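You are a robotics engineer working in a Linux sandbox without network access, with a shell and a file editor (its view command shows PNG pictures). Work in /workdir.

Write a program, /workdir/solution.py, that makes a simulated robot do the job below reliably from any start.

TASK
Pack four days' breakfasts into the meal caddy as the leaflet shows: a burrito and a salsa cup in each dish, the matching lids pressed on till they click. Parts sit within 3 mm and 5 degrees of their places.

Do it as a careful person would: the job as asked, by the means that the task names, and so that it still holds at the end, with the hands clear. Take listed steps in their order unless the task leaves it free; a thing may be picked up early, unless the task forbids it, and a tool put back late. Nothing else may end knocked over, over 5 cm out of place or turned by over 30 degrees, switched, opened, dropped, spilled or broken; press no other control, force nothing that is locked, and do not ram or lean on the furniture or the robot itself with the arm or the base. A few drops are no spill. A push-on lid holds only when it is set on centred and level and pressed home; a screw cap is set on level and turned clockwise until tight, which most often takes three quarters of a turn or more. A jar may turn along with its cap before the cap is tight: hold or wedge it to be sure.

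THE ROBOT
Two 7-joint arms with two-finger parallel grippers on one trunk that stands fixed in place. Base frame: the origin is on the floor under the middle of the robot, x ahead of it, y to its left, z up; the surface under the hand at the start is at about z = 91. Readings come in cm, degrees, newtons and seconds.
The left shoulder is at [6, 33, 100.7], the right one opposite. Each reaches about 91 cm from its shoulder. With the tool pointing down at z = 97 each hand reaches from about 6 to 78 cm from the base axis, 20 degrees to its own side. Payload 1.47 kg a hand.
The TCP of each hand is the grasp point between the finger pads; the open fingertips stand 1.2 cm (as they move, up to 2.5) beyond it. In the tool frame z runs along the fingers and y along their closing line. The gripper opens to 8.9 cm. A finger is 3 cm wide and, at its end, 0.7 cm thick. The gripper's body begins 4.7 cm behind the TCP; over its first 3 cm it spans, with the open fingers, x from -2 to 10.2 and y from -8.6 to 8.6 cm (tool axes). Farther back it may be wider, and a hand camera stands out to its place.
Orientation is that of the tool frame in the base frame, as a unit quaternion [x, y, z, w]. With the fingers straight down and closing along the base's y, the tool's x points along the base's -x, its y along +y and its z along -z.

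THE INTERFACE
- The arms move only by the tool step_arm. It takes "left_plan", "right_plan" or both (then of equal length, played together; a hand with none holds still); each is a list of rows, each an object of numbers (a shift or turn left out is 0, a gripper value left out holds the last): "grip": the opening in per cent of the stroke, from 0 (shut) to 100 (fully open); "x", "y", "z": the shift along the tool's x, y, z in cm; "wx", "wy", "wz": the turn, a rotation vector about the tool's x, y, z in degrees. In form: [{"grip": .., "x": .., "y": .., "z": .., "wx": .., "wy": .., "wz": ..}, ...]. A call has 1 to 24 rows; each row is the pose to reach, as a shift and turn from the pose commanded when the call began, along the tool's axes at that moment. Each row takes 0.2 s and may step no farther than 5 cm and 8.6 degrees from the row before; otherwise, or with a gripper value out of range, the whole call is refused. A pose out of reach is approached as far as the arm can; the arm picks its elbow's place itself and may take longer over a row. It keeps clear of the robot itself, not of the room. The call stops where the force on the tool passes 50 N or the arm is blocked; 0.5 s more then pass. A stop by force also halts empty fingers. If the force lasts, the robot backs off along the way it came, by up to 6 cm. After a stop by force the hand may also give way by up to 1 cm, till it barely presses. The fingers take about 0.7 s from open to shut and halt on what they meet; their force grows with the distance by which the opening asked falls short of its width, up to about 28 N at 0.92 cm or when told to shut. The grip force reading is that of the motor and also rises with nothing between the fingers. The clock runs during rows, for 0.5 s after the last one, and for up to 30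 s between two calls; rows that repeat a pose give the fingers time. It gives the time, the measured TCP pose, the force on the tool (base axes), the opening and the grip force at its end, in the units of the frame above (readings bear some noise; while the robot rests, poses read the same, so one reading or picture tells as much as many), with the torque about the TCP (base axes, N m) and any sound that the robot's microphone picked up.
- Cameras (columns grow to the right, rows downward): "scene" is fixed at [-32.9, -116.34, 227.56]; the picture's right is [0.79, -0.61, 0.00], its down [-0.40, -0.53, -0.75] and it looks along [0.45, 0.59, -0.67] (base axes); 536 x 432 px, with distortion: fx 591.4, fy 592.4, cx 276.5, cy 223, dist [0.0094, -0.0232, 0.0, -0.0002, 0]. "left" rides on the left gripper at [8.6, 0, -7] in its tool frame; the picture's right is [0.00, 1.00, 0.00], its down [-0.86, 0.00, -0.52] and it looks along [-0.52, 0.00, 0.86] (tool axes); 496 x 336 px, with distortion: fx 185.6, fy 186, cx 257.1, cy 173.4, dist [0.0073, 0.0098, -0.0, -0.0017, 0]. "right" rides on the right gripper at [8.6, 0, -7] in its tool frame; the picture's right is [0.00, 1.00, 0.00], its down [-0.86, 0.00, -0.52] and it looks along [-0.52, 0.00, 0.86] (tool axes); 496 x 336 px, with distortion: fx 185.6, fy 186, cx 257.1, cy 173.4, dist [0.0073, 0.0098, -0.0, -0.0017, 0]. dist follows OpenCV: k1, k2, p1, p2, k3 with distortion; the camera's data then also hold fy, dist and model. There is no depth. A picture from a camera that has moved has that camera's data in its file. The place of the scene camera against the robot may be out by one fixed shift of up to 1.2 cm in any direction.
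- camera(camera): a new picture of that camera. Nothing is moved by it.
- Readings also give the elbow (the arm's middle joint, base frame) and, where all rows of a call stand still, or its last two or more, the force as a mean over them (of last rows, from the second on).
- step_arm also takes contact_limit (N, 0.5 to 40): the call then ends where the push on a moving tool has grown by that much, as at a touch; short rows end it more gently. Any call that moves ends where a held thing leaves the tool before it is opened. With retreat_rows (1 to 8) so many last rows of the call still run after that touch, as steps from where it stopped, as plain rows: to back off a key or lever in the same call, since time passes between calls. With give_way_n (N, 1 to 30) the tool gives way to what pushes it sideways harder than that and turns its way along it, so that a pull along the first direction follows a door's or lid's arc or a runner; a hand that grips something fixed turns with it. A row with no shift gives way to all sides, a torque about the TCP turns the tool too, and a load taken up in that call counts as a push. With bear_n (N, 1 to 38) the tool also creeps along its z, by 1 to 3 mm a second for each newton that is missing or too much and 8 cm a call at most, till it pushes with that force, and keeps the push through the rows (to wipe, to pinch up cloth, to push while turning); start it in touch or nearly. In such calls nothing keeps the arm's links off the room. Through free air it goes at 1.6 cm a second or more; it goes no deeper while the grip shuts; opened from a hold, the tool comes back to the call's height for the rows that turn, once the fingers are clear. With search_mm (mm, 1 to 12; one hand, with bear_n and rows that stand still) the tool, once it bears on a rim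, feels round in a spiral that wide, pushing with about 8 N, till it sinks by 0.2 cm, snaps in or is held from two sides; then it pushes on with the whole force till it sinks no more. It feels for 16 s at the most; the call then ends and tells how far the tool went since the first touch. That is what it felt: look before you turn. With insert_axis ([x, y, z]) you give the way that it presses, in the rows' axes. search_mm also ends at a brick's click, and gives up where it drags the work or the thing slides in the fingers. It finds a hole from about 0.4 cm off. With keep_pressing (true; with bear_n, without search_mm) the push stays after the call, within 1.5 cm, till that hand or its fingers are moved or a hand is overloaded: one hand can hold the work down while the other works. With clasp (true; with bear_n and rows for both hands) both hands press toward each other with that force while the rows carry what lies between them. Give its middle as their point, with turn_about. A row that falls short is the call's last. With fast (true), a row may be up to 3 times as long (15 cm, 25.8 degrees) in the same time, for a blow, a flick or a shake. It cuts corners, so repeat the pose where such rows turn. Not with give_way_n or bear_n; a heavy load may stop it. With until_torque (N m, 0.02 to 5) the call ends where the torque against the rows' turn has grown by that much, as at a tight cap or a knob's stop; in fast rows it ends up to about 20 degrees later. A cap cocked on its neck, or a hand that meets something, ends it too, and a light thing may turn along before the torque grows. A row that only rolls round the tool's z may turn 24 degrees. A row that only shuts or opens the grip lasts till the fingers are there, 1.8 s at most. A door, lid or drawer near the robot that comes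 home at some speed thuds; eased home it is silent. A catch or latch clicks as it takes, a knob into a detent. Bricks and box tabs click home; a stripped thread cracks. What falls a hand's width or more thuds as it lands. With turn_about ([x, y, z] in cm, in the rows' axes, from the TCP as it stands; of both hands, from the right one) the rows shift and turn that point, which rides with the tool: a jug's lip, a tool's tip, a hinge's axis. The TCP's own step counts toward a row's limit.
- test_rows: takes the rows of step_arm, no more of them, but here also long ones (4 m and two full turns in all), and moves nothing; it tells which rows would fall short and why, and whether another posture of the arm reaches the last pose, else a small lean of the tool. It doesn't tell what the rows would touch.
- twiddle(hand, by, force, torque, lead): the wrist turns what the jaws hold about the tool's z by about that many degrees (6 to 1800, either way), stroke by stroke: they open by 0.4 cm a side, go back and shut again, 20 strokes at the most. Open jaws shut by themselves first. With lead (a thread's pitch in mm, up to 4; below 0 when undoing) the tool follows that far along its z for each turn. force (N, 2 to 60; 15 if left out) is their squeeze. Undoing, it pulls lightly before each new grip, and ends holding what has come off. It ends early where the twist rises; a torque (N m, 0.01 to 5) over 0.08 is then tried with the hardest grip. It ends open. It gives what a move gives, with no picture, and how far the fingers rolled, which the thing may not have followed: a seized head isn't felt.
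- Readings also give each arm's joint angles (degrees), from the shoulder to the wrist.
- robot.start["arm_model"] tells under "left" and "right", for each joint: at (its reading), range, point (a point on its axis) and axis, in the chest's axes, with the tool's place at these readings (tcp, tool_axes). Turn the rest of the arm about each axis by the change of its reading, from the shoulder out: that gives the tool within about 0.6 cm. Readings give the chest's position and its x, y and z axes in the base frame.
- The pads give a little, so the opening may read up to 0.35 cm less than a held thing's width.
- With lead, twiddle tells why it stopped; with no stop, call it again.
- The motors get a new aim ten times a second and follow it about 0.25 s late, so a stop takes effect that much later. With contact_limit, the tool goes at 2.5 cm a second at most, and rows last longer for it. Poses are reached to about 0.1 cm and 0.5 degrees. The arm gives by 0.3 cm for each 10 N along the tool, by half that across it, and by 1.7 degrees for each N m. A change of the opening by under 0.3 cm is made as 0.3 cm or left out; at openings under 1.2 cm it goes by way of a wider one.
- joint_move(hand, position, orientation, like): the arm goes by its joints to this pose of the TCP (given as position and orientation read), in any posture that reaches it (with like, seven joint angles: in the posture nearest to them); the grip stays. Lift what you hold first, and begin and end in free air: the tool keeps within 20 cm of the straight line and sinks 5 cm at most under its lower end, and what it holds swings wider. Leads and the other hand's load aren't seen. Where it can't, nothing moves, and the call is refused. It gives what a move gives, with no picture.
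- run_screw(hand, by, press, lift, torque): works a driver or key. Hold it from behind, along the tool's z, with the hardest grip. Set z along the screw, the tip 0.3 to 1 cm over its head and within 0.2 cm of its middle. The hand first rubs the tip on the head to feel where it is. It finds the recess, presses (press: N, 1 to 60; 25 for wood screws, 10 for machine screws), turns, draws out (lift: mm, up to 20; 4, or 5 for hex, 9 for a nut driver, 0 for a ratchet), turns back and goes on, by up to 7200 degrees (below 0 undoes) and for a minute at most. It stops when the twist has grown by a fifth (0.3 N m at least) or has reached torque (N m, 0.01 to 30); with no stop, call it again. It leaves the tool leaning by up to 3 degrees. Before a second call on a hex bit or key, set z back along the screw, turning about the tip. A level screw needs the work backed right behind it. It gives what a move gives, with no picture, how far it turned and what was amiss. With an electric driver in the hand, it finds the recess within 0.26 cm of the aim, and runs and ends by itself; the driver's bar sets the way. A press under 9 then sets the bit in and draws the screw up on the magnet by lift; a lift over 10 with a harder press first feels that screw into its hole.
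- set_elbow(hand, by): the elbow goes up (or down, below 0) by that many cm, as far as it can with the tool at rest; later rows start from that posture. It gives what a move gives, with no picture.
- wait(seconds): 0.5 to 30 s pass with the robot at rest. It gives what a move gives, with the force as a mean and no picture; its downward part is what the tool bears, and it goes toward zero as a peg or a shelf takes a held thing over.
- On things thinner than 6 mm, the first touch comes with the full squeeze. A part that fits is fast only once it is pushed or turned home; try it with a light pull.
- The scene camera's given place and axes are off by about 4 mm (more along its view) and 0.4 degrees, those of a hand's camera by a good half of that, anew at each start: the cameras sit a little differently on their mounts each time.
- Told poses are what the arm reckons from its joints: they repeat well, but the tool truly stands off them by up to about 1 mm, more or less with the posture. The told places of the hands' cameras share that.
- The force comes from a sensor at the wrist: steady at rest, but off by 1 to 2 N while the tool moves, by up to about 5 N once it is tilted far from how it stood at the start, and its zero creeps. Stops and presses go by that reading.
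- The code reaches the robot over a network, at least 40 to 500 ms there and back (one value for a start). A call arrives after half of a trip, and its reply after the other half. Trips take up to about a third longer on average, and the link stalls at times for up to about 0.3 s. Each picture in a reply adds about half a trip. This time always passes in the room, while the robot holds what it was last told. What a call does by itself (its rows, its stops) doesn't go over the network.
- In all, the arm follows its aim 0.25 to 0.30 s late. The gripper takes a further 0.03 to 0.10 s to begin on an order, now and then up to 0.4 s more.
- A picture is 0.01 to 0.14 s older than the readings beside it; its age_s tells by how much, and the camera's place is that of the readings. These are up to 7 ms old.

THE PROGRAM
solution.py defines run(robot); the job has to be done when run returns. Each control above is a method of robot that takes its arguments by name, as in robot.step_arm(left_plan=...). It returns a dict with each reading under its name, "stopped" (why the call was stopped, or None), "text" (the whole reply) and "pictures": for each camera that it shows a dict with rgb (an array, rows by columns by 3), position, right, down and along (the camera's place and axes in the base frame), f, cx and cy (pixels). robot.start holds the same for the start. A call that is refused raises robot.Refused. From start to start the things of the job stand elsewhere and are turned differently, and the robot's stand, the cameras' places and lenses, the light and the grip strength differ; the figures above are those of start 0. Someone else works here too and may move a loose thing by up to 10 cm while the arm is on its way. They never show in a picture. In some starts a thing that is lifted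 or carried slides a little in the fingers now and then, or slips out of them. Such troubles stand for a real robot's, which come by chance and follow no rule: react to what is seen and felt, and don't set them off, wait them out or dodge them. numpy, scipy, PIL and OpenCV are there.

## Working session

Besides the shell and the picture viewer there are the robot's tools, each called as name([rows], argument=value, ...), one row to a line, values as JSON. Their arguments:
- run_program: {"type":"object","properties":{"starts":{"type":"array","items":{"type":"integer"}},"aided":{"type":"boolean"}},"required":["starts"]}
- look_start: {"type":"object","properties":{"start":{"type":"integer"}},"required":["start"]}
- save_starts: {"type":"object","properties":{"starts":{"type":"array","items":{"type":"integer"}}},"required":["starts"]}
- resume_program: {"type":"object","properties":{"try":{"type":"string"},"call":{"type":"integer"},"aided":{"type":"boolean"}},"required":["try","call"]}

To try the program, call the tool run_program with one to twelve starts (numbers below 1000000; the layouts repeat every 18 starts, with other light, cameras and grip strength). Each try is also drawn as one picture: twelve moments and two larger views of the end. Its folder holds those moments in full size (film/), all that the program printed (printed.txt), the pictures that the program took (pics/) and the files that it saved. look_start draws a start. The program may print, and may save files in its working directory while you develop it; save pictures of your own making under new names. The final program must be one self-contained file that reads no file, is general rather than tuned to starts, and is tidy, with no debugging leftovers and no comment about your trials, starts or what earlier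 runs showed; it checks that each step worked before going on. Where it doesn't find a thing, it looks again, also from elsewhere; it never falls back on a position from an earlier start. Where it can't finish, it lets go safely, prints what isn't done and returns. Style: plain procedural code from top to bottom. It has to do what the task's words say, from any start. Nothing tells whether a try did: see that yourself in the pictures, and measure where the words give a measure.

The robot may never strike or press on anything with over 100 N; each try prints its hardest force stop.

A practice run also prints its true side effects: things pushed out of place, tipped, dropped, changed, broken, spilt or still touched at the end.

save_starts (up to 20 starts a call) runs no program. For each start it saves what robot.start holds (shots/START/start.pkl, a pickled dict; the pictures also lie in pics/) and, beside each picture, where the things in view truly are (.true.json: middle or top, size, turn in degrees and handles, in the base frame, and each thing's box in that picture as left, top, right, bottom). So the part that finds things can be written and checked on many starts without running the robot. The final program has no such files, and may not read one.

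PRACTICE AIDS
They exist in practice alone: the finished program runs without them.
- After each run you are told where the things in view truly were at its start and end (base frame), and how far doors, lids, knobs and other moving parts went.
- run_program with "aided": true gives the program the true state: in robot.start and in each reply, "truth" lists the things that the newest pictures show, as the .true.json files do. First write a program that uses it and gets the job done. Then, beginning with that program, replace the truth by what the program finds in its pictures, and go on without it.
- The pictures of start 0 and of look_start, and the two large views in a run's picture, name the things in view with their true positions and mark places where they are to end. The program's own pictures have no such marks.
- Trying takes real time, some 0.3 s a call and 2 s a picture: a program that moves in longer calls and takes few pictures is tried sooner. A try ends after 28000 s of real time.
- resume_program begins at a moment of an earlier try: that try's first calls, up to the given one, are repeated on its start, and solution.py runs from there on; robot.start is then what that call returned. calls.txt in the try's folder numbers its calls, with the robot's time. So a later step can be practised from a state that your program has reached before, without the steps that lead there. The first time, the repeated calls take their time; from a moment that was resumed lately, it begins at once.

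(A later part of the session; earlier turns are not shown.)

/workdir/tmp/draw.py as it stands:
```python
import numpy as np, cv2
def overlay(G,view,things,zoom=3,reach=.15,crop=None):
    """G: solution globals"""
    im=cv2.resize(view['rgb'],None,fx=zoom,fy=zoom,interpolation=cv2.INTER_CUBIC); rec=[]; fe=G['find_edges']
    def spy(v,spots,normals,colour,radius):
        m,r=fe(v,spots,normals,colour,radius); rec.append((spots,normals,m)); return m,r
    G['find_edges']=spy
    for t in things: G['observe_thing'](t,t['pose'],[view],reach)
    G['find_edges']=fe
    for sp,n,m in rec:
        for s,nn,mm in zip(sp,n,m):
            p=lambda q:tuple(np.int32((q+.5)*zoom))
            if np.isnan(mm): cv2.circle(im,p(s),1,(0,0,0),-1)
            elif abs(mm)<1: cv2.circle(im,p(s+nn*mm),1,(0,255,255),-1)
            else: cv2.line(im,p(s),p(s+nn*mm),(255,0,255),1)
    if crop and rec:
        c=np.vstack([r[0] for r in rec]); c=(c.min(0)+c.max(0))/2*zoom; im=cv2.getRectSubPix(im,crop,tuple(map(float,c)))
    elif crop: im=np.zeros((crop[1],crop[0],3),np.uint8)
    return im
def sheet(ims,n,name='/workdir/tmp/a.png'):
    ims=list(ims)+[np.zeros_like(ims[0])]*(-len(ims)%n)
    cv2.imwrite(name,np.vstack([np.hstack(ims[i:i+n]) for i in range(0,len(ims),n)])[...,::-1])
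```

```bash
cd /workdir && cat src/a_model.py
```

```text
"""Packs four breakfasts into the meal caddy, in the order of the leaflet.

Lengths are in cm and angles in degrees. A pose is a 4 x 4 matrix. The frame of
a thing has its origin on the foot, z up and y along the dishes toward the cup.
"""
from itertools import product

import cv2
import numpy as np
from numpy.linalg import inv, norm
from scipy.linalg import eigh
from scipy.ndimage import gaussian_filter1d, median_filter, uniform_filter1d
from scipy.spatial.transform import Rotation

COUNTER = 91.0
SIDE = {"left": 1, "right": -1}
STROKE = 8.89
HOVER = 5.0

DAYS = ("MON", "TUE", "WED", "THU")
COLOURS = ("red", "yellow", "green", "blue")
STEPS = {"dish": COLOURS, "burrito": ("cream",) * 4, "cup": ("red", "lime") * 2, "lid": COLOURS}
HUES = {"red": 0, "yellow": 49, "lime": 104, "green": 135, "blue": 224}
SLOTS = (-12.9, -4.3, 4.3, 12.9)
IN_DISH = {"burrito": (0, -2.65, 0.4), "cup": (0, 6.48, 0.4), "lid": (0, 0, 1.68)}
FLOORS = {"tray": 0.4, "caddy": 1.2, "dish": 0.4}

# Half width, half length and height.
SIZES = {"caddy": (19.1, 11.2, 4.5), "tray": (15.6, 7.0, 1.1), "dish": (2.7, 9.2, 2.2),
         "burrito": (2.1, 5.6, 3.6), "cup": (2.2, 2.2, 3.5), "lid": (3.0, 9.5, 3.4)}

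# The robot, its newest readings, the cameras' mounts and all that has been seen.
world = {}


# ---------------------------------------------------------------- poses

def frame(place=(0, 0, 0), turn=(0, 0, 0)):
    pose = np.eye(4)
    pose[:3, :3] = Rotation.from_rotvec(turn, degrees=True).as_matrix()
    pose[:3, 3] = place
    return pose


def shifted(pose, x=0.0, y=0.0, z=0.0):
    return frame((x, y, z)) @ pose


def raised(tools, height):
    """Tool poses drawn up by that much, square to the fingers' closing line."""
    result = tools.copy()
    way = (0, 0, 1) - tools[..., :3, 1] * tools[..., 2:3, 1]
    result[..., :3, 3] += height * way / (norm(way, axis=-1, keepdims=True) + 1e-9)
    return result


def carried(pose, points):
    return points @ np.swapaxes(pose[..., :3, :3], -1, -2) + pose[..., None, :3, 3]


def offset(first, second):
    """The shift and turn that lead from one pose to another, in the first one's axes."""
    step = inv(first) @ second
    return np.r_[step[:3, 3], Rotation.from_matrix(step[:3, :3]).as_rotvec(degrees=True)]


def apart(first, second):
    return norm(first[:2, 3] - second[:2, 3])


def yaw_of(pose):
    return np.degrees(np.arctan2(-pose[..., 0, 1], pose[..., 1, 1]))


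def is_level(pose):
    return pose[2, 2] > 0.99999


def wrapped(angle):
    return (angle + 180) % 360 - 180


def ramp(value, zero, one):
    return np.clip((value - zero) / (one - zero), 0, 1)


def grid(*axes):
    return np.stack(np.meshgrid(*axes, indexing="ij"), -1).reshape(-1, len(axes)).astype(float)


# ---------------------------------------------------------------- shapes

def outline(width, length, radius, z, x=0.0, y=0.0):
    """Points round a level rectangle with rounded corners, given by its half sizes."""
    angles = np.radians(np.arange(0, 91, 15) if radius else [0])
    corner = np.c_[width - radius * (1 - np.cos(angles)), length - radius * (1 - np.sin(angles))]
    points = np.vstack([corner * signs for signs in grid((1, -1), (1, -1))])
    return np.c_[points + (x, y), np.full(len(points), z)]


def guides():
    """Middle and half sizes of the top of each rib that guides a dish into the caddy."""
    sides = [(x + a, 0.9 + b, 0.22, 1.6) for x in SLOTS for a in (-3.18, 3.18) for b in (-7, 7)]
    return sides + [(x, 0.9 + b, 2.79, 0.22) for x in SLOTS for b in (-9.72, 9.72)]


def faces(kind, colour):
    """The convex parts of one colour whose outlines show a thing, each with its say in a match."""
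    if kind == "caddy":
        labels = [(outline(2.79, 0.86, 0, 1.21, x, -10.06), c, 1) for x, c in zip(SLOTS, COLOURS)]
        return labels + [(outline(w, l, 0, 2.05, x, y), "white", 0.5) for x, y, w, l in guides()]
    if kind == "tray":
        return [(np.r_[outline(15.57, 7.02, 2.55, 1.03), outline(14.55, 6, 2.05, 0)], colour, 1)]
    if kind == "dish":
        rings = [outline(2.7, 9.2, 0.83, 2.1), outline(2.62, 9.14, 0.83, 0.45), outline(2.4, 8.9, 0.5, 0)]
        return [(np.vstack(rings), colour, 1)]
    if kind == "lid":
        band = np.r_[outline(2.97, 9.49, 1.12, 0.82), outline(2.97, 9.49, 1.12, 0)]
        return [(band, colour, 0.5), (outline(2.12, 1.615, 0, 3.38), "pure " + colour, 1.5)]
    if kind == "cup":
        wall = np.r_[outline(1.53, 1.53, 1.53, 0), outline(2, 2, 2, 3)]
        return [(outline(1.77, 1.77, 1.77, 3.41), colour, 2), (wall, colour, 0)]
    rings = []
    for angle in np.radians((0, 30, 60, 90)):
        ring = outline(1, 1, 1, 0)[:, [0, 2, 1]] * (2.13, 0, 1.74) * (0.48 + 0.52 * np.cos(angle))
        rings += [ring + (0.06, end * (3.92 + 1.53 * np.sin(angle)), 1.82) for end in (1, -1)]
    return [(np.vstack(rings), colour, 1)]


def boxes(kind, to_sight=False):
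    """Rows of middle and half sizes: where a thing bars the hand, or else the sight."""
    w, l, h = SIZES[kind]
    if kind == "caddy":
        ribs = [(x, y, 1.6, a, b, 0.45) for x, y, a, b in guides()]
        handles = [(x, 0.8, 4.1, 0.5, 5.8, 0.4) if to_sight else (x, 0.8, 2.3, 0.8, 5.8, 2.2)
                   for x in (-18.5, 18.5)]
        return np.array(ribs + handles + [(0, 0, 0.55, 18.2, l, 0.55)])
    if kind == "dish" and to_sight or kind == "tray":
        return np.array([(s * (w - 0.13), 0, h / 2, 0.2, l, h / 2) for s in (1, -1)]
                        + [(0, s * (l - 0.13), h / 2, w, 0.2, h / 2) for s in (1, -1)] + [(0, 0, 0.15, w, l, 0.15)])
    if kind == "burrito":
        return np.array([(0, 0, 1.8, w, l - 0.9, 0.9), (0, 0, 1.8, 1.7, l - 0.5, 1.5),
                         (0, 0, 1.8, 1.1, l - 0.9, 1.85), (0, 0, 1.8, 1.1, l, 1.0)])
    if kind == "cup":
        return np.array([(0, 0, 3.25, a, b, 0.25) for a, b in ((2.2, 1), (1.75, 1.75), (1, 2.2))]
                        + [(0, 0, 1.5, 1.6, 1.6, 1.5)])
    return np.array([(0, 0, h / 2, w, l, h / 2)])


def fingertip(gap):
    """How far the fingertips stand beyond the TCP at this opening."""
    return np.sqrt(5.5 ** 2 - (gap / 2 - 0.9) ** 2) - 2.96


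def finger_faces(gap):
    end = fingertip(gap) - 0.22
    across = (gap / 2, gap / 2 + 0.7)
    pad = np.r_[grid((-1.44, 1.44), across, [end]), grid((-1.55, 1.55), across, (end - 0.11, end - 3.5))]
    return [(pad * (1, side, 1), "black", 1) for side in (1, -1)]


def hand_boxes(gap):
    end = fingertip(gap)
    return np.array([(0, s * (gap / 2 + 0.6), end - 2, 1.65, 0.7, 2.1) for s in (1, -1)]
                    + [(0, s * (gap / 2 + 2), end - 6, 1.6, 2.8, 2.6) for s in (1, -1)]
                    + [(0, 0, -8, 3.7, 9, 0.5), (-0.8, 0, -6.5, 1, 9, 3.8)])


def hand_points(gap):
    """Points on the fingers, their links, the camera and the wrist, in the tool's frame."""
    end, y = fingertip(gap), gap / 2
    half = np.vstack([grid((-1.5, -0.5, 0.5, 1.5), (y, y + 0.7), [end]),
                      grid((-1.5, -0.5, 0.5, 1.5), [y + 1.2], (end - 0.7, end - 2.2)),
                      grid((-1.6, 1.6), [y + 2.2], [end - 4]), grid((-1.6, 1.6), [y + 3.3], [end - 5.5]),
                      grid((-2, 2), [y + 4.2], (-4.7, -7.7)), grid((-4, 4), [6.5], (-8, -14)),
                      grid([10.3], (1, 3), [-5.7]), grid((6.7, 11.7), [3], (-8, -10)),
                      grid([-7.2], [3], (-9.5, -13.5)), grid((-5, 5), [5], (-20, -28))])
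    return np.r_[half, half * (1, -1, 1)]


def probes(kind, colour, edge_on):
    """Groups of points of a thing that do (weight above 0) or don't show a colour from above."""
    w, l, h = SIZES[kind]
    if edge_on:
        along = np.linspace(0.8 - l, l - 0.8, 11)
        return [(colour, h, np.r_[[(0, 0)], grid([0], along)], 1.2), (colour, h, grid((-2, 2), along), -0.5),
                (colour, h, grid([0], (-l - 0.8, l + 0.8)), -0.2)]
    if kind == "caddy":
        across = np.array((0, -2.3, 2.3))
        return [(c, 1.2, grid(x + across, np.array(ys) - 10.06), weight) for x, c in zip(SLOTS, COLOURS)
                for ys, weight in (((0.4, -0.4), 0.25), ((-1.7, -3), -0.25))]
    if kind == "cup":
        circle = outline(1, 1, 1, 0)[::2, :2]
        return [(colour, h, np.r_[circle[:1] * 0, circle * 1.3], 1), (colour, h, circle * 2.15, -1)]
    if kind == "lid":
        band = np.r_[grid((-2.85, 2.85), np.linspace(-8, 8, 8)), grid((-1.5, 0, 1.5), (-9.35, 9.35))]
        return [(colour, h, grid((0, -1.7, 1.7), (1.1, -1.1)), 0.5), (colour, 0.5, band, 0.8),
                (colour, h, grid((-1, 0, 1), (-4.5, -2.4, 2.4, 4.5)), -0.8)]
    along, across = np.linspace(0.8 - l, l - 0.8, 7), np.linspace(0.7 - w, w - 0.7, 3)
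    z = 1.9 if kind == "burrito" else h
    return [(colour, z, np.r_[[(0, 0)], grid(across, along)], 1),
            (colour, z, grid((-w - 0.8, w + 0.8), along), -0.5),
            (colour, z, grid(across, (-l - 0.8, l + 0.8)), -0.5)]


def new_thing(kind, colour, day=None):
    return {"kind": kind, "colour": colour, "day": day, "faces": faces(kind, colour), "pose": None,
            "lost": True, "packed": False, "dropped": False, "sense": 0.0, "tries": 0, "mishaps": 0}


def the(kind, day=None):
    return next(t for t in world["things"] if t["kind"] == kind and t["day"] == day)


def others(*leave_out):
    """The things whose place is known, without the given ones."""
    return [t for t in world["things"] if not t["lost"] and not any(t is o for o in leave_out)]


def place_of(thing):
    """The pose in which the leaflet shows a part."""
    if thing["kind"] == "dish":
        return the("caddy")["pose"] @ frame((SLOTS[thing["day"]], 0.92, FLOORS["caddy"]))
    return the("dish", thing["day"])["pose"] @ frame(IN_DISH[thing["kind"]])


def about_middle(kind, turn):
    middle = frame((0, 0, SIZES[kind][2] / 2))
    return middle @ frame(turn=turn) @ inv(middle)


def roll_of(kind, pose):
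    """How far a part lies rolled about its length, to the nearest way in which it can be gripped."""
    if kind == "cup":
        return 180 if pose[2, 2] < -0.3 else 0
    step = 30 if kind == "burrito" else 90
    return step * round(np.degrees(np.arctan2(-pose[2, 0], pose[2, 2])) / step)


def levelled(thing, pose):
    """That pose, set upright on whatever floor lies under it."""
    z = COUNTER
    for other in others(thing):
        if other["kind"] in FLOORS and SIZES[other["kind"]][0] > SIZES[thing["kind"]][0] - 0.5:
            if (np.abs(offset(other["pose"], pose)[:2]) < SIZES[other["kind"]][:2]).all():
                on_dish = other["kind"] == "dish" and thing["kind"] in IN_DISH
                rise = IN_DISH[thing["kind"]][2] if on_dish else FLOORS[other["kind"]]
                z = max(z, other["pose"][2, 3] + rise)
    return frame((*pose[:2, 3], z), (0, 0, yaw_of(pose)))
```

```bash
cd /workdir && cat src/b_vision.py
```

```text
# ---------------------------------------------------------------- pictures

def camera_pose(picture):
    axes = np.c_[picture["right"], picture["down"], picture["along"]]
    return frame(picture["position"], Rotation.from_matrix(axes).as_rotvec(degrees=True))


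def tool_read(hand):
    turn = Rotation.from_quat(world["reading"][hand + "_orientation"]).as_rotvec(degrees=True)
    return frame(world["reading"][hand + "_position"], turn)


def locate(view):
    """Gives a view the pose of the tool that took it, and keeps how far off that the tool was read."""
    view["tool"] = camera_pose(view) @ inv(world["told mount"][view["hand"]])
    error = offset(view["tool"], view["read"]).reshape(2, 3) @ view["tool"][:3, :3].T
    world["offsets"][view["hand"]].append(error.ravel())
    return view


def make_view(hand, picture):
    """A picture freed of its colour cast, with the pose of the tool that took it."""
    rgb = picture["rgb"].astype(np.float32)
    top, low = rgb.max(2), rgb.min(2)
    grey = rgb[(top - low < 0.25 * top) & (low > 70) & (top < 250)]
    cast = np.median(grey / grey.mean(1, keepdims=True), 0) if len(grey) else np.float32(1)
    return locate({**picture, "hand": hand, "image": np.minimum(rgb / cast, 255 / cast.max()),
                   "gap": world["reading"][hand + "_finger_gap"], "read": tool_read(hand)})


def eye_of(view):
    return view["tool"] @ world["mount"][view["hand"]]


def pixels(view, points):
    """Where points in the camera's frame show; far outside for those that can't."""
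    depth = np.maximum(points[:, 2], 1e-3)
    x, y = np.clip(points[:, 0] / depth, -3, 3), np.clip(points[:, 1] / depth, -3, 3)
    k1, k2, p1, p2, k3 = view["dist"]
    r2 = x * x + y * y
    gain = np.maximum(1 + r2 * (k1 + r2 * (k2 + r2 * k3)), 0.7)
    return np.c_[view["f"] * (x * gain + 2 * p1 * x * y + p2 * (r2 + 2 * x * x)) + view["cx"],
                 view["fy"] * (y * gain + p1 * (r2 + 2 * y * y) + 2 * p2 * x * y) + view["cy"]]


def in_frame(view, spots, border=3):
    return ((spots > border) & (spots < np.array(view["rgb"].shape[1::-1]) - 1 - border)).all(-1)


def sample(image, spots):
    return cv2.remap(image, spots.astype(np.float32), None, cv2.INTER_LINEAR, borderMode=cv2.BORDER_REPLICATE)


def hidden(eye, points, screens):
    """Which points lie behind any of the screens (pairs of a pose and its boxes)."""
    result = np.zeros(len(points), bool)
    for pose, rows in screens:
        back = inv(pose)
        start = carried(back, eye[None, :3, 3])
        rays = (carried(back, points) - start + 1e-9)[:, None]
        middle, half = (rows[:, :3] - start) / rays, rows[:, 3:] / np.abs(rays)
        enter, leave = (middle - half).max(2), (middle + half).min(2)
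        result |= ((enter < leave) & (enter < 1) & (leave > 0)).any(1)
    return result


def screens_for(thing, view):
    result = [(t["pose"], boxes(t["kind"], True)) for t in others(thing)]
    return result + [(view["tool"], hand_boxes(view["gap"]))]


def flat_patch(view, pose, xs, ys, z, screens=None):
    """The picture redrawn on a grid in a pose's level z, and which cells of it are in sight."""
    points, eye = carried(pose, grid(xs, ys, [z])), eye_of(view)
    spots = pixels(view, carried(inv(eye), points))
    seen = in_frame(view, spots, 1)
    seen[seen] = ~hidden(eye, points[seen], screens or [(view["tool"], hand_boxes(view["gap"]))])
    return sample(view["image"], spots.reshape(len(xs), len(ys), 2)), seen.reshape(len(xs), len(ys))


def tint(rgb, colour):
    """How strongly pixels show a colour; a fall by 0.45 makes an edge."""
    top = rgb.max(-1) + 12
    a = (rgb[..., 0] - (rgb[..., 1] + rgb[..., 2]) / 2) / top
    b = (rgb[..., 1] - rgb[..., 2]) * 0.866 / top
    hue, depth = np.degrees(np.arctan2(b, a)), np.hypot(a, b)
    if colour == "white":
        return 9 * np.log(rgb.min(-1) + 12)
    if colour == "black":
        return -1.3 * np.log(np.clip(top, 50, 150)) - 2 * ramp(depth, 0.2, 0.6)
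    if colour == "cream":
        warm = ramp(np.abs(wrapped(hue - 45)), 45, 28) * ramp(depth, 0.45, 0.3)
        return 1.4 * warm * ramp(0.34 * a + 0.94 * b, 0.015, 0.095)
    depth = np.maximum(depth * ramp(np.abs(wrapped(hue - HUES[colour.split()[-1]])), 36, 20) - 0.03, 0)
    return np.log1p(depth / 0.06) if colour in HUES else 8 * depth


# ---------------------------------------------------------------- fitting outlines

def outline_samples(view, to_camera, points):
    """Points every few pixels along a convex part's outline (camera frame), and their directions."""
    points = carried(to_camera, points)
    if points[:, 2].min() < 1:
        return np.zeros((0, 3)), np.zeros((0, 3))
    flat = points[:, :2] / points[:, 2:]
    first = cv2.convexHull(flat.astype(np.float32), returnPoints=False)[:, 0]
    second = np.roll(first, -1)
    ends = np.r_[0, np.cumsum(norm(flat[second] - flat[first], axis=1) * view["f"])]
    way = np.arange(1, ends[-1], 3.0)
    side = np.searchsorted(ends, way, "right") - 1
    share = (way - ends[side]) / np.diff(ends)[side]
    a, b = points[first[side]], points[second[side]]
    share = share * a[:, 2] / (share * a[:, 2] + (1 - share) * b[:, 2])
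    return a + share[:, None] * (b - a), b - a


def find_edges(view, spots, normals, colour, radius):
    """How many pixels outward of each spot the colour ends (nan: nowhere), and where it runs on."""
    steps = np.arange(-np.ceil(radius.max()) - 3, np.ceil(radius.max()) + 3.1, 0.5)
    lines = spots[:, None] + steps[:, None] * normals[:, None]
    along = (normals[:, ::-1] * (1, -1))[:, None]
    rgb = sum(sample(view["image"], lines + k * along) for k in (-1, 0, 1)) / 3
    level = uniform_filter1d(tint(rgb, colour), 3, axis=1)
    fall = np.maximum(level[:, 2:-10], level[:, 4:-8]) - np.minimum(level[:, 9:-3], level[:, 11:-1])
    away = np.abs(steps[6:-6]) / radius[:, None]
    best = np.argmax(np.sqrt(np.maximum(fall, 0)) * (1 - 0.3 * away ** 2) * (away <= 1), 1)
    rows = np.arange(len(spots))
    found = fall[rows, best] > 0.45
    best = best + 6
    if colour not in ("black", "white"):
        rgb = rgb - rgb.mean(-1, keepdims=True)
    contrast = rgb[rows, best - 3] - rgb[rows, best + 4]
    slope = -gaussian_filter1d((rgb * contrast[:, None]).sum(-1), 1, axis=1, order=1)
    best = best + np.argmax(slope[rows[:, None], best[:, None] + np.arange(-4, 4)], 1) - 4
    before, peak, after = (slope[rows, best + k] for k in (-1, 0, 1))
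    fine = np.clip((before - after) / np.minimum(2 * (before - 2 * peak + after), -1e-6), -1, 1)
    runs_on = (level[:, len(steps) // 2 - 2:len(steps) // 2 + 7].min(1) > 0.8) & (colour.split()[-1] in HUES)
    return np.where(found, steps[best] + fine / 2, np.nan), runs_on


def observe(parts, pose, view, screens, reach):
    """Compares outlines with a picture. Per visible sample: the miss in pixels, the pixels per cm,
    its say, whether the colour runs on, and how it moves with the thing and with the camera."""
    eye = eye_of(view)
    to_camera = inv(eye) @ pose
    samples = [outline_samples(view, to_camera, part[0]) for part in parts]
    part = np.repeat(np.arange(len(parts)), [len(s[0]) for s in samples])
    points, ways = (np.vstack([s[k] for s in samples]) for k in (0, 1))
    seen = in_frame(view, pixels(view, points))
    seen[seen] = ~hidden(eye, carried(eye, points[seen]), screens)
    part, points, ways = part[seen], points[seen], ways[seen]
    spots = pixels(view, points)
    normals = (pixels(view, points + 1e-3 * ways) - spots)[:, ::-1] * (1, -1)
    normals /= norm(normals, axis=1, keepdims=True) + 1e-12
    push = np.c_[normals, -(normals * points[:, :2]).sum(1) / points[:, 2]] * view["f"] / points[:, 2:]
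    scale = norm(push, axis=1)
    miss, runs_on = np.zeros(len(part)), np.zeros(len(part), bool)
    colours = np.array([p[1] for p in parts])[part]
    for colour in set(colours):
        rows = colours == colour
        length = {"white": min(reach, 0.3), "cream": max(reach, 0.3)}.get(colour, reach)
        radius = np.clip(scale[rows] * length, 2, 25)
        miss[rows], runs_on[rows] = find_edges(view, spots[rows], normals[rows], colour, radius)
    local = push @ to_camera[:3, :3]
    return {"miss": miss, "scale": scale, "say": np.array([p[2] for p in parts])[part], "runs on": runs_on,
            "rough": scale * np.where(colours == "cream", 0.2, 0.05),
            "weight": np.where(colours == "white", 0.2 if reach < 0.45 else 0.0, 1.0),
            "by thing": np.c_[local, np.radians(np.cross(carried(inv(to_camera), points), local))],
            "by camera": -np.c_[push, np.radians(np.cross(points, push))]}


def observe_thing(thing, pose, views, reach):
    seen = []
    for view in views:
        screens = [s for s in screens_for(thing, view)[:-1] if apart(s[0], pose) < 30]
        screens.append((view["tool"], hand_boxes(view["gap"])))
        if thing["kind"] == "caddy":
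            screens.append((pose, boxes("caddy", True)))
        if thing["kind"] == "cup":
            screens.append((pose, np.array([(0, 0, 3.15, 2.15, 2.15, 0.25)])))
        if thing["kind"] == "lid":
            screens.append((pose, np.array([(0, 0, 2.2, 2.62, 9.1, 1.05)])))
        parts = thing["faces"]
        if thing["kind"] == "cup" and pose[2, 2] < 0.7:
            from_behind = offset(pose, eye_of(view))[2] < 5
            parts = [(points, colour, 1) for points, colour, _ in parts[int(from_behind):]]
        seen.append(observe(parts, pose, view, screens, reach))
    return {key: np.concatenate([s[key] for s in seen]) for key in seen[0]}


def robust_step(slopes, seen, reach, drift, slack):
    """The change that best removes the misses, outliers aside, held back by the slack allowed."""
    found = np.isfinite(seen["miss"])
    slopes, miss = slopes[found], seen["miss"][found]
    spread = np.maximum(np.maximum(reach * seen["scale"] / 2, seen["rough"]), 0.6)[found]
    stiff = 1 / np.square(slack)
    step = np.zeros(len(stiff))
    for _ in range(4):
        weights = 0.5 * seen["weight"][found] / (1 + ((miss - slopes @ step) / spread) ** 2)
        step = np.linalg.solve(slopes.T * weights @ slopes + np.diag(stiff),
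                               slopes.T * weights @ miss - stiff * drift)
    return step


def share_of(seen, marked, counted=True):
    """The share of an outline's counted samples that are marked: least and most over all directions."""
    ways = seen["by thing"][:, :2]
    ways = ways / (norm(ways, axis=1, keepdims=True) + 1e-9) * np.sqrt(seen["say"] * counted)[:, None]
    return eigh(ways[marked].T @ ways[marked], ways.T @ ways + 2 * np.eye(2))[0]


def doubt(thing, view):
    """How much of a thing's outline is plainly missing from a picture, in the worst direction."""
    seen = observe_thing(thing, thing["pose"], [view], 0.45)
    return share_of(seen, np.isnan(seen["miss"]) & ~seen["runs on"], seen["weight"] > 0)[1]


def fit(thing, pose, views, slack, reach):
    """Moves a pose till the thing's outlines lie on the pictures' edges; also gives the share that do."""
    prior = pose
    while True:
        seen = observe_thing(thing, pose, views, reach)
        step = robust_step(seen["by thing"], seen, reach, offset(prior, pose), slack)
        pose = pose @ frame(step[:3], step[3:])
        if reach < 0.2:
            miss = np.nan_to_num(seen["miss"] - seen["by thing"] @ step, nan=99)
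            return pose, share_of(seen, np.abs(miss) < 0.9 + seen["rough"])[0]
        reach *= 0.6


def level_slack(shift, turn):
    return np.array([shift, shift, 1e-3, 1e-3, 1e-3, turn])


def free_slack(thing):
    return np.array([2, 2, 1, 10, 0.1 if thing["kind"] == "burrito" else 10, 10])


def match_readings(views):
    """Takes each told mount halfway between what is read before and after the hand has turned about."""
    for hand in SIDE:
        told = world["told mount"][hand]
        steps = [offset(told, inv(view["read"]) @ camera_pose(view)) for view in views if view["hand"] == hand]
        step = np.median(steps[1:], 0) / 2
        world["told mount"][hand] = world["mount"][hand] = told @ frame(step[:3], step[3:])
        world["offsets"][hand] = []
    for view in views:
        locate(view)


def calibrate(views, reaches):
    """Finds how the cameras truly sit, from the fingers and from things seen in several pictures."""
    things = [t for t in others() if t["kind"] not in ("burrito", "tray")]
    slack = np.concatenate([[0.4] * 3 + [0.25] * 3] * 2 + [level_slack(1, 3)] * len(things))
    for reach in reaches:
        blocks, slopes = [], []
        for view in views:
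            knuckles = np.array([(0, 0, fingertip(view["gap"]) - 4, 2, 9, 1.2)])
            seen = [observe(finger_faces(view["gap"]), view["tool"], view, [(view["tool"], knuckles)], reach)]
            seen += [observe_thing(t, t["pose"], [view], reach) for t in things]
            for index, block in enumerate(seen):
                slope = np.zeros((len(block["miss"]), len(things) + 2, 6))
                slope[:, list(SIDE).index(view["hand"])] = block["by camera"]
                if index:
                    slope[:, index + 1] = block["by thing"]
                slopes.append(slope.reshape(-1, len(slack)))
            blocks += seen
        drift = np.zeros(len(slack))
        drift[:12] = np.concatenate([offset(world["told mount"][h], world["mount"][h]) for h in SIDE])
        seen = {key: np.concatenate([b[key] for b in blocks]) for key in blocks[0]}
        steps = robust_step(np.vstack(slopes), seen, reach, drift, slack).reshape(-1, 6)
        for hand, step in zip(SIDE, steps):
            world["mount"][hand] = world["mount"][hand] @ frame(step[:3], step[3:])
        for thing, step in zip(things, steps[2:]):
            thing["pose"] = thing["pose"] @ frame(step[:3], step[3:])


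# ---------------------------------------------------------------- finding things

CELL = 0.35
MAP_X, MAP_Y = np.arange(15, 100, CELL), np.arange(-90, 90, CELL)


def colour_map(views, colour, z):
    """How much each spot at this height shows a colour, over all the views that see it."""
    total, count = 0.02, 0.1
    for view in views:
        kept = view.setdefault("maps", {})
        if z not in kept:
            rgb, seen = flat_patch(view, np.eye(4), MAP_X, MAP_Y, z)
            kept[z] = rgb[seen].astype(np.uint8), seen
        rgb, seen = kept[z]
        shown = np.zeros(seen.shape, np.float32)
        shown[seen] = ramp(tint(rgb.astype(np.float32), colour), 0.4, 1.3)
        total, count = total + shown, count + seen
    return (total / count).astype(np.float32)


def proposals(thing, views, rise, number, edge_on=False):
    """Upright poses at which the colours in the views look most like the thing, or like its long edge."""
    groups = [(colour_map(views, colour, round(COUNTER + rise + z, 1)), points / CELL, weight)
              for colour, z, points, weight in probes(thing["kind"], thing["colour"], edge_on)]
    yaws = {"cup": [0], "caddy": range(0, 360, 3)}.get(thing["kind"], range(0, 180, 5))
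    found = [np.zeros((0, 4))]
    for shown, points, weight in groups[:None if thing["kind"] == "caddy" else 1:2]:
        seeds = np.argwhere(shown > 0.4)
        seeds = seeds[np.random.default_rng(0).permutation(len(seeds))[:2500]]
        for yaw in yaws if len(seeds) else ():
            turn = frame(turn=(0, 0, yaw))[:2, :2]
            middles = seeds - turn @ points[0]
            score = sum(w * sample(m, (middles[:, None] + p @ turn.T)[..., ::-1]).mean(1) for m, p, w in groups)
            found.append(np.c_[score, middles * CELL + (MAP_X[0], MAP_Y[0]), np.full(len(score), yaw)])
    found = np.vstack(found)
    for other in others(thing):
        if other["colour"] == thing["colour"]:
            local = (found[:, 1:3] - other["pose"][:2, 3]) @ other["pose"][:2, :2]
            found[(np.abs(local) < SIZES[other["kind"]][:2]).all(1), 0] -= 0.5 + (other["kind"] == thing["kind"])
    poses, found = [], found[found[:, 0] > 0.15]
    while len(found) and len(poses) < number:
        _, x, y, yaw = found[np.argmax(found[:, 0])]
        poses.append(frame((x, y, COUNTER + rise), (0, 0, yaw)))
        found = found[norm(found[:, 1:3] - (x, y), axis=1) > 2.5]
    return poses


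def divider_sense(dish, view):
    """Above 0 where the picture shows the dish's divider at the end that its pose says."""
    ys = np.arange(3, 4.61, 0.1)
    marks = []
    for end in (1, -1):
        rgb, seen = flat_patch(view, dish["pose"], np.linspace(-1.6, 1.6, 9), end * ys, 2.15,
                               screens_for(dish, view))
        if seen.all(1).sum() < 4:
            return 0.0
        profile = np.median(np.log(rgb[seen.all(1)].sum(-1) + 30), 0)
        marks.append(np.std(profile - np.polyval(np.polyfit(ys, profile, 1), ys)))
    return marks[0] - marks[1]


def print_sense(lid, view):
    """Above 0 where the day on a lid reads the way that its pose says."""
    rgb, seen = flat_patch(view, lid["pose"], np.linspace(-1.95, 1.95, 78), np.linspace(1.1, -1.1, 44), 3.41)
    if not seen.all() or lid["pose"][2, 2] < 0.7:
        return 0.0
    ink = np.ascontiguousarray(rgb.mean(-1).T) * (-1 if lid["colour"] == "yellow" else 1)
    word = cv2.putText(np.zeros((120, 300), np.uint8), DAYS[lid["day"]], (20, 95), cv2.FONT_HERSHEY_SIMPLEX, 3, 255, 11)
    x, y, w, h = cv2.boundingRect(word)
    likeness = np.zeros(2)
    for width, height in grid(range(58, 75, 4), (18, 21, 24)).astype(int):
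        sized = np.pad(cv2.resize(word[y:y + h, x:x + w], (width, height), interpolation=cv2.INTER_AREA), 2)
        sized = cv2.GaussianBlur(sized.astype(np.float32), (0, 0), 1.5)
        both = [cv2.matchTemplate(ink, s.copy(), cv2.TM_CCOEFF_NORMED).max() for s in (sized, sized[::-1, ::-1])]
        likeness = np.maximum(likeness, both)
    return likeness[0] - likeness[1]


def skin(burrito, view):
    """A map of the brown spots round and along a burrito, weighted by how well they show, and the weights."""
    angle, y = grid(np.radians(np.arange(0, 360, 4)), np.linspace(-4, 4, 57)).T
    outward, eye = np.c_[np.sin(angle), 0 * y, np.cos(angle)], eye_of(view)
    points = carried(burrito["pose"], outward * (2.05, 0, 1.85) + np.outer(y, (0, 1, 0)) + (0, 0, 1.8))
    rays, spots = (eye[:3, 3] - points) @ burrito["pose"][:3, :3], pixels(view, carried(inv(eye), points))
    weights = ramp((outward * rays).sum(1) / norm(rays, axis=1), 0.3, 0.6) * (15 / norm(rays, axis=1)) ** 2
    weights *= in_frame(view, spots) & ~hidden(eye, points, screens_for(burrito, view))
    brown = np.log(sample(view["image"], spots.reshape(90, 57, 2)) + 5) @ (0.5, 0, -1)
    brown = np.clip(brown - median_filter(brown, (1, 13)), -0.01, 0.05)
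    return np.array([brown - brown.mean(1, keepdims=True), np.ones((90, 57))]) * weights.reshape(90, 57)


def find_roll(burrito, views):
    """Rolls a burrito's pose till its spots fall on those seen before; if none do, it lies on its back."""
    burrito["pose"] = burrito["pose"] @ about_middle("burrito", (0, -roll_of("burrito", burrito["pose"]), 0))
    total, weights = sum(skin(burrito, view) for view in views)
    shown, weights = total / (weights + 1e-6), weights / (weights.sum() + 1e-6)
    known = np.array([world["skin"][0] / (world["skin"][1] + 0.05), np.minimum(world["skin"][1], 1)])
    best = (0.42, 180, 1)
    for way, roll, slip in grid((1, -1), range(-120, 121, 4), range(-3, 4)).astype(int):
        marks, sure = np.roll(known[:, ::way, ::way], (roll // 4, slip), (1, 2))
        both = sure * weights
        powers = (both * marks ** 2).sum() * (both * shown ** 2).sum() + 1e-18
        best = max(best, ((both * marks * shown).sum() * np.sqrt(both.sum() / powers) + abs(roll) / 600, roll, way))
    roll = about_middle("burrito", (0, 30 * round(best[1] / 32), 0))
    burrito["pose"] = burrito["pose"] @ roll @ frame(turn=(0, 0, 90 - 90 * best[2]))


def orient(thing, views):
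    """Turns the pose of a loose part end for end, or rolls that of a burrito, as the pictures have it."""
    if thing["kind"] == "burrito" and thing["dropped"]:
        find_roll(thing, views)
    elif thing["kind"] == "burrito":
        world["skin"] += sum(skin(thing, view) for view in views)
    sense = {"dish": divider_sense, "lid": print_sense}.get(thing["kind"])
    if sense and not thing["packed"]:
        thing["sense"] += sum(sense(thing, view) for view in views)
        if thing["sense"] < 0:
            thing["pose"], thing["sense"] = thing["pose"] @ frame(turn=(0, 0, 180)), -thing["sense"]


def nearest_views(views, pose, number=3):
    return sorted(views, key=lambda view: apart(view["tool"], pose))[:number]


def is_taken(thing, pose):
    """Whether a burrito or cup in this pose would be where another one already is."""
    solid, middle = ("burrito", "cup"), carried(pose, grid([0], [0], (0.8, 1.8, 2.8)))
    return thing["kind"] in solid and any(distance_to(t, middle).min() < 0.5 for t in others(thing) if t["kind"] in solid)


def find(thing, views, least_share=0.55):
    """Looks for a thing that stands upright, at its last place or anywhere else in the views."""
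    best, best_share = None, least_share
    last = [] if thing["pose"] is None else [thing["pose"]]
    for guess in last + proposals(thing, views, 0.4 * (thing["kind"] == "burrito"), 5):
        for view in nearest_views(views, guess):
            if best_share < 0.75:
                pose, share = fit(thing, levelled(thing, guess), [view], level_slack(2, 10), 1.1)
                if share > best_share and not is_taken(thing, pose):
                    best, best_share = pose, share
    return settle(thing, best, views)


def fallen_guesses(thing, views):
    """Poses to try for a fallen part: upright on whatever it may lie, then on its side and on its back."""
    kind, (w, _, h) = thing["kind"], SIZES[thing["kind"]]
    guesses = [] if thing["pose"] is None else [shifted(levelled(thing, thing["pose"]), z=0.7), thing["pose"]]
    guesses += [pose for rise in (0.4, 2.1, 3.5) for pose in proposals(thing, views, rise, 2)]
    if kind == "cup":
        turns = [(78, yaw) for yaw in range(0, 360, 60)] + [(135, yaw) for yaw in range(0, 360, 90)] + [(180, 0)]
        guesses += [pose @ frame((0, 0, 1.4), (0, 0, yaw)) @ about_middle(kind, (tilt, 0, 0))
                    for rise in (-1.4, 0.4, 2.1) for pose in proposals(thing, views, rise, 1) for tilt, yaw in turns]
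    elif kind != "burrito":
        guesses += [pose @ frame((0, 0, h), (0, side * roll, 0)) @ frame((side * w, 0, -0.4 if kind == "lid" else -1.1))
                    for rise in (0.4, 2.1, 5) for pose in proposals(thing, views, rise, 2, True)
                    for side, roll in grid((1, -1), (45, 90, 135, 175))]
    return guesses


def likelihood(thing, pose, views):
    """What speaks for a pose beside its outlines: that it is upright, or that a lid's label shows there."""
    if thing["kind"] != "lid":
        return 0.05 * pose[2, 2]
    patches = [flat_patch(view, pose, (-1.2, 0, 1.2), (-1.1, 1.1), 3.38) for view in views]
    return 0.3 * np.mean([ramp(tint(rgb, thing["colour"]), 0.1, 0.7) * seen for rgb, seen in patches]) - 0.15


def find_fallen(thing, views):
    """Looks for a part that may lie any way round, or aslant on others."""
    best, best_score = None, 0.65
    for guess in fallen_guesses(thing, views):
        pose, share = fit(thing, guess, views, free_slack(thing), 1.3)
        if share > 0.12:
            pose, share = fit(thing, pose, views, free_slack(thing), 1.3)
        lowest = carried(pose, np.vstack([face[0] for face in thing["faces"]]))[:, 2].min() - COUNTER
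        score = share + likelihood(thing, pose, views)
        if score > best_score and -0.5 < lowest < 7 and not is_taken(thing, pose):
            best, best_score = pose, score
    if best is not None and best[2, 2] > 0.97:
        pose, share = fit(thing, levelled(thing, best), views, level_slack(1, 5), 0.6)
        if share + likelihood(thing, pose, views) > best_score - 0.07:
            best = pose
    return settle(thing, best, views)


def settle(thing, pose, views):
    """Notes where a thing was found, if anywhere; what is packed goes along with the caddy."""
    if pose is None or thing["packed"] and apart(pose, thing["pose"]) < 1:
        return False
    if thing["kind"] == "caddy":
        for part in (t for t in world["things"] if t["packed"]):
            part["pose"] = pose @ inv(thing["pose"]) @ part["pose"]
    ahead = (1, 0, 0) if thing["pose"] is None else thing["pose"][:3, 1]
    if thing["kind"] == "burrito" and pose[:3, 1] @ ahead < 0:
        pose = pose @ frame(turn=(0, 0, 180))
    if thing["pose"] is None or norm(offset(thing["pose"], pose)[[0, 1, 5]] * (1, 1, 0.1)) > 1:
        thing["sense"] = 0.0
    thing.update(pose=pose, lost=False, packed=False)
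    orient(thing, nearest_views(views, pose))
    return True


def follow(thing, view):
    """Brings a thing's pose up to date where a picture shows it well; False if it doesn't."""
    slack = level_slack(0.2, 1.5) if is_level(thing["pose"]) else free_slack(thing) / 10
    pose, share = fit(thing, thing["pose"], [view], slack, 0.4)
    close = apart(pose, view["tool"]) < SIZES[thing["kind"]][0] + 8
    if share > 0.5 and (close or apart(pose, thing["pose"]) > 0.3):
        thing["pose"] = pose
    return share > 0.5


def take_in(view, *leave_out):
    """Updates the things near the hand from a new picture, and finds those that were moved."""
    caddy = the("caddy")
    near = [t for t in others(*leave_out) if apart(t["pose"], view["tool"]) < max(SIZES[t["kind"]]) + 14]
    shown = [follow(t, view) for t in near]
    missed = [t for t, shows in zip(near, shown) if not shows and doubt(t, view) > 0.7]
    steady = any(shows for t, shows in zip(near, shown) if t["packed"] or t is caddy)
    if not steady and any(t["packed"] or t is caddy for t in missed):
        caddy["lost"] = not find(caddy, [view])
    for thing in missed:
        if thing is not caddy and (steady or not thing["packed"]):
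            thing["lost"] = not thing["packed"]
            find(thing, [view])


def fit_in_fingers(thing, view):
    """The pose in which a held thing shows, if it can only have slid and tipped between the pads.

    A lid may or may not give in the grip; of the poses that fit, the least moved one is taken."""
    start = view["tool"] @ world["in hand"] @ inv(world["bias"])
    top = frame((0, 0, SIZES[thing["kind"]][2]))
    loose = np.array([0.05, 1, 1, 10 if thing["kind"] == "dish" else 4, 0.1, 0.5])
    guesses = [(0.19, 0, 0, 0), (0.7, 0, 0, 0)] + list(grid([0.9], (0, -1.2, 1.2), (0, -0.8), (0, -9, 9, -20, 20)))
    unsqueezed, best, best_score = thing["faces"], None, 0.35
    for count, (reach, along, up, pitch) in enumerate(guesses):
        for squeeze in (0.97, 1) if thing["kind"] == "lid" else (1,):
            thing["faces"] = [(points * (squeeze, 1, 1), colour, say) for points, colour, say in unsqueezed]
            pose, share = fit(thing, start @ frame((0, along, up), (pitch, 0, 0)), [view], loose, reach)
            moved = np.abs(offset(start @ top, pose @ top)[1:4]) @ (0.5, 0.1, 0.01)
            score = share - min(moved, 0.2) - 0.1 * (count > 1)
            if score > best_score and norm(offset(start, pose)[:3]) < 2.5:
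                best, best_score = pose, score
        if count and best_score > 0.5:
            break
    thing["faces"] = unsqueezed
    return best


def follow_held(thing, view):
    """Takes into account how a thing has slid in the fingers since they shut on it."""
    pose = fit_in_fingers(thing, view)
    if pose is not None:
        middle = frame((0, 0, 1.8 if thing["kind"] == "burrito" else SIZES[thing["kind"]][2]))
        _, along, up, pitch, _, _ = offset(view["tool"] @ world["in hand"] @ middle, pose @ world["bias"] @ middle)
        pitch *= abs(pitch) > {"dish": 0.9, "lid": 2.6}.get(thing["kind"], 6)
        if pitch or np.hypot(along, up) > 0.2:
            world["in hand"] = world["in hand"] @ middle @ frame((0, along, up), (pitch, 0, 0)) @ inv(middle)
            thing["pose"] = view["tool"] @ world["in hand"]


def find_leaflet(views):
    """The foot of the leaning leaflet: the plane on which the print in two views falls together."""
    ys, best = np.arange(-50, 50, 0.4), (0.0, None)
    for x in np.arange(58, 92, 0.5):
        prints = []
        for view in views:
            rgb, seen = flat_patch(view, frame((x, 0, COUNTER), (0, -60, 0)), np.arange(1, 12, 0.4), ys, 0)
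            grey = np.log(rgb.mean(-1) + 20)
            prints.append((cv2.GaussianBlur(grey, (0, 0), 1) - cv2.GaussianBlur(grey, (0, 0), 3)) * seen)
        shared, power = (cv2.blur(p, (9, 9)) for p in (prints[0] * prints[1], prints[0] ** 2 + prints[1] ** 2))
        agree = np.clip(2 * shared / (power + 0.002), 0, 1) ** 2
        along = np.convolve(np.sqrt(agree[5:].mean(0)), np.ones(100), "same")
        if along.max() > best[0]:
            best = (along.max(), (x, ys[along > 0.98 * along.max()].mean()))
    return best[1]
```

```bash
cd /workdir && ls runs/018_start54 && cat tmp/st.py && cat tmp/t7.py && cat tmp/x_roll.py && cat tmp/stress.py
```

```text
calls.txt
film
film.png
out.txt
pics
printed.txt
rec.pkz
solution.py
states.pkl
"""exec this: gives solution globals + at(run,pic) -> view with world restored as before that picture"""
import sys,pickle,zlib,copy,time; sys.path.insert(0,'/workdir/tmp')
exec(open('/workdir/tmp/clean.py').read())
from draw import overlay,sheet
np.set_printoptions(suppress=True,precision=2,linewidth=200)
_C={}
def rec(run):
    if _C.get('run')!=run: _C.update(run=run,log=pickle.loads(zlib.decompress(open(f'/workdir/runs/{run}/rec.pkz','rb').read())),states=pickle.load(open(f'/workdir/runs/{run}/states.pkl','rb')))
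    return _C['log'],_C['states']
def at(run,pic):
    log,states=rec(run); world.clear(); world.update(copy.deepcopy(states[pic-1]),grips={})
    world.setdefault('offsets',{h:[] for h in SIDE})
    for t in world['things']:
        for k,v in new_thing(t['kind'],t['colour'],t['day']).items(): t.setdefault(k,v)
    n,k,r=log[world['call']]; tr=r.get('truth'); world['truth']=tr['things'] if isinstance(tr,dict) else tr
    return make_view(k['camera'],r['pictures'][k['camera']])
def ov(view,things,**k): return overlay(globals(),view,things,**k)
"""plan bench on fall cases"""
import re
exec(open('/workdir/tmp/st.py').read())
for c in pickle.load(open('/workdir/tmp/fall.pkl','rb')):
    tag='%s/%s:%d %s'%(c['run'][1:3],c['run'][9:],c['pic'],c['kind'])
    if not re.search(sys.argv[1],tag): continue
    world.clear(); world.update(c['world'],grips={}); has='skin' in world; world.setdefault('skin',np.zeros((2,90,57)))
    for t in world['things']: t['faces']=faces(t['kind'],t['colour'])
    t=the(c['kind'],c['day']); t['dropped']=has or c['kind']!='burrito'
    if not find_fallen(t,c['views']): continue
    t['dropped']=True
    if not has and c['kind']=='burrito': t['pose']=t['pose']@about_middle('burrito',(0,30*round((c['true'] or {'tilt':180})['tilt']/30),0))
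    t0=time.time(); w=way_out(t); ps=sorted(plans_by_way_of_counter(t),key=lambda p:p['cost']); p=ps[0]; sl=lambda T:'%.0f'%np.degrees(np.arccos(-T[2,2]))
    print(tag,'roll',p['roll'],'way',w,'spots',len(free_spots(t,p['roll'])),'take %.0f cost %.0f'%(grip_costs(t,p['roll'],t['pose']).min(),p['cost']),p['hand'],'slants',sl(p['start']@p['grip']),sl(goal_of(t,p)@p['grip']),(goal_of(t,p)@p['grip'])[:3,3]-(0,0,91),'%.0fs'%(time.time()-t0),flush=True)

# ---- experiment: one day only; each part is first turned on its back or dropped on edge on purpose
LIMITS[:] = 14, 900
_waiting, _work = waiting, work_on
def _rng(): return _D.setdefault('rng', np.random.default_rng(int(world['robot'].start['pictures']['left']['rgb'].sum())))
def waiting(kind):
    day = _D.setdefault('day', int(_rng().integers(4)))
    return [t for t in _waiting(kind) if t['day'] == day]
def work_on(t):
    if t['lost'] or t.get('tested'): return _work(t)
    t['tested'] = True; kind = t['kind']
    if kind == 'cup' or _rng().random() < .6:
        true = t['pose']; t['pose'] = true @ about_middle(kind, (0, 180, 0)); t['dropped'] = True
        try: plan = choose_plan(t)
        except RuntimeError: t['pose'] = true; raise
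        keep = {n: globals()[n] for n in ('follow', 'orient')}; globals().update(follow=lambda *a: True, orient=lambda *a: None)
        try: pick_up(t, plan)
        finally: globals().update(keep)
        tip_upright(t, plan)
    else:
        spot = free_spots(t, 90)[0]; side = _rng().choice((-1, 1))
        goals = [s @ frame((0, 0, 5)) @ about_middle(kind, (0, side * (70 if kind == 'burrito' else 79), 0)) for s in free_spots(t, 90)[:300]]
        plan = min((plans_to(t, t['pose'], g, False)[0] for g in goals), key=lambda p: p['cost']); make_way_for(plan['hand'])
        if not pick_up(t, plan): t['tested'] = False; return
        tool = goal_of(t, plan) @ plan['grip']; travel(plan['hand'], shifted(tool, z=4))
        move(plan['hand'], [shifted(tool, z=-2)], step=.5, contact_limit=3); world['held'], t['lost'], t['dropped'] = None, True, True
        set_gap(plan['hand'], plan['width'] + .7); draw_up(plan['hand'], 6); move(plan['hand'], [shifted(tool_now(plan['hand']), z=8)]); _P('TIPPED', name_of(t), 'onto edge')

# ---- stress test: the practice build opens its own fingers mid-carry to exercise the recovery code
DROP = {'dish': .3, 'burrito': .3, 'cup': .5, 'lid': .3}; REDO = .06
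_travel = travel
def _rng():
    return _D.setdefault('rng', np.random.default_rng(int(world['robot'].start['pictures']['left']['rgb'].sum())))
def travel(hand, end, gap=None):
    t = world['held']
    if t and not t.get('tested'):
        t['tested'] = True
        if _rng().random() < DROP[t['kind']]:
            stops = route(hand, tool_now(hand), end, world['reading'][hand + '_finger_gap'], t, world['in hand'])
            poses = path_through(hand, [tool_now(hand)] + stops, 4.5)
            poses = poses[:max(2, int(np.ceil(len(poses) * _rng().uniform(.4, 1))))]
            while len(poses) > 24:
                note(hand, world['robot'].step_arm(**rows_for(hand, poses[:20]))); poses = poses[20:]
            rows = rows_for(hand, poses); rows[hand + '_plan'][-1]['grip'] = 100 * (GRIPS[t['kind']][0] + .5) / STROKE
            note(hand, world['robot'].step_arm(**rows)); _P('TESTDROP', name_of(t), _pp(t['pose']))
            t['lost'], t['dropped'], world['held'] = True, True, None
            raise RuntimeError('test drop')
    _travel(hand, end, gap)
_put = put_down
def put_down(thing, plan):
    if plan['spot'] is None and not thing.get('redone') and thing['kind'] in ('burrito', 'cup'):
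        thing['redone'] = True
        if _rng().random() < 2 * REDO:
            plan = {**plan, 'spin': frame((0, -.4, 0) if thing['kind'] == 'burrito' else (.33, 0, 0)) @ plan['spin']}; _P('TESTOFF', name_of(thing))
    _put(thing, plan)
```

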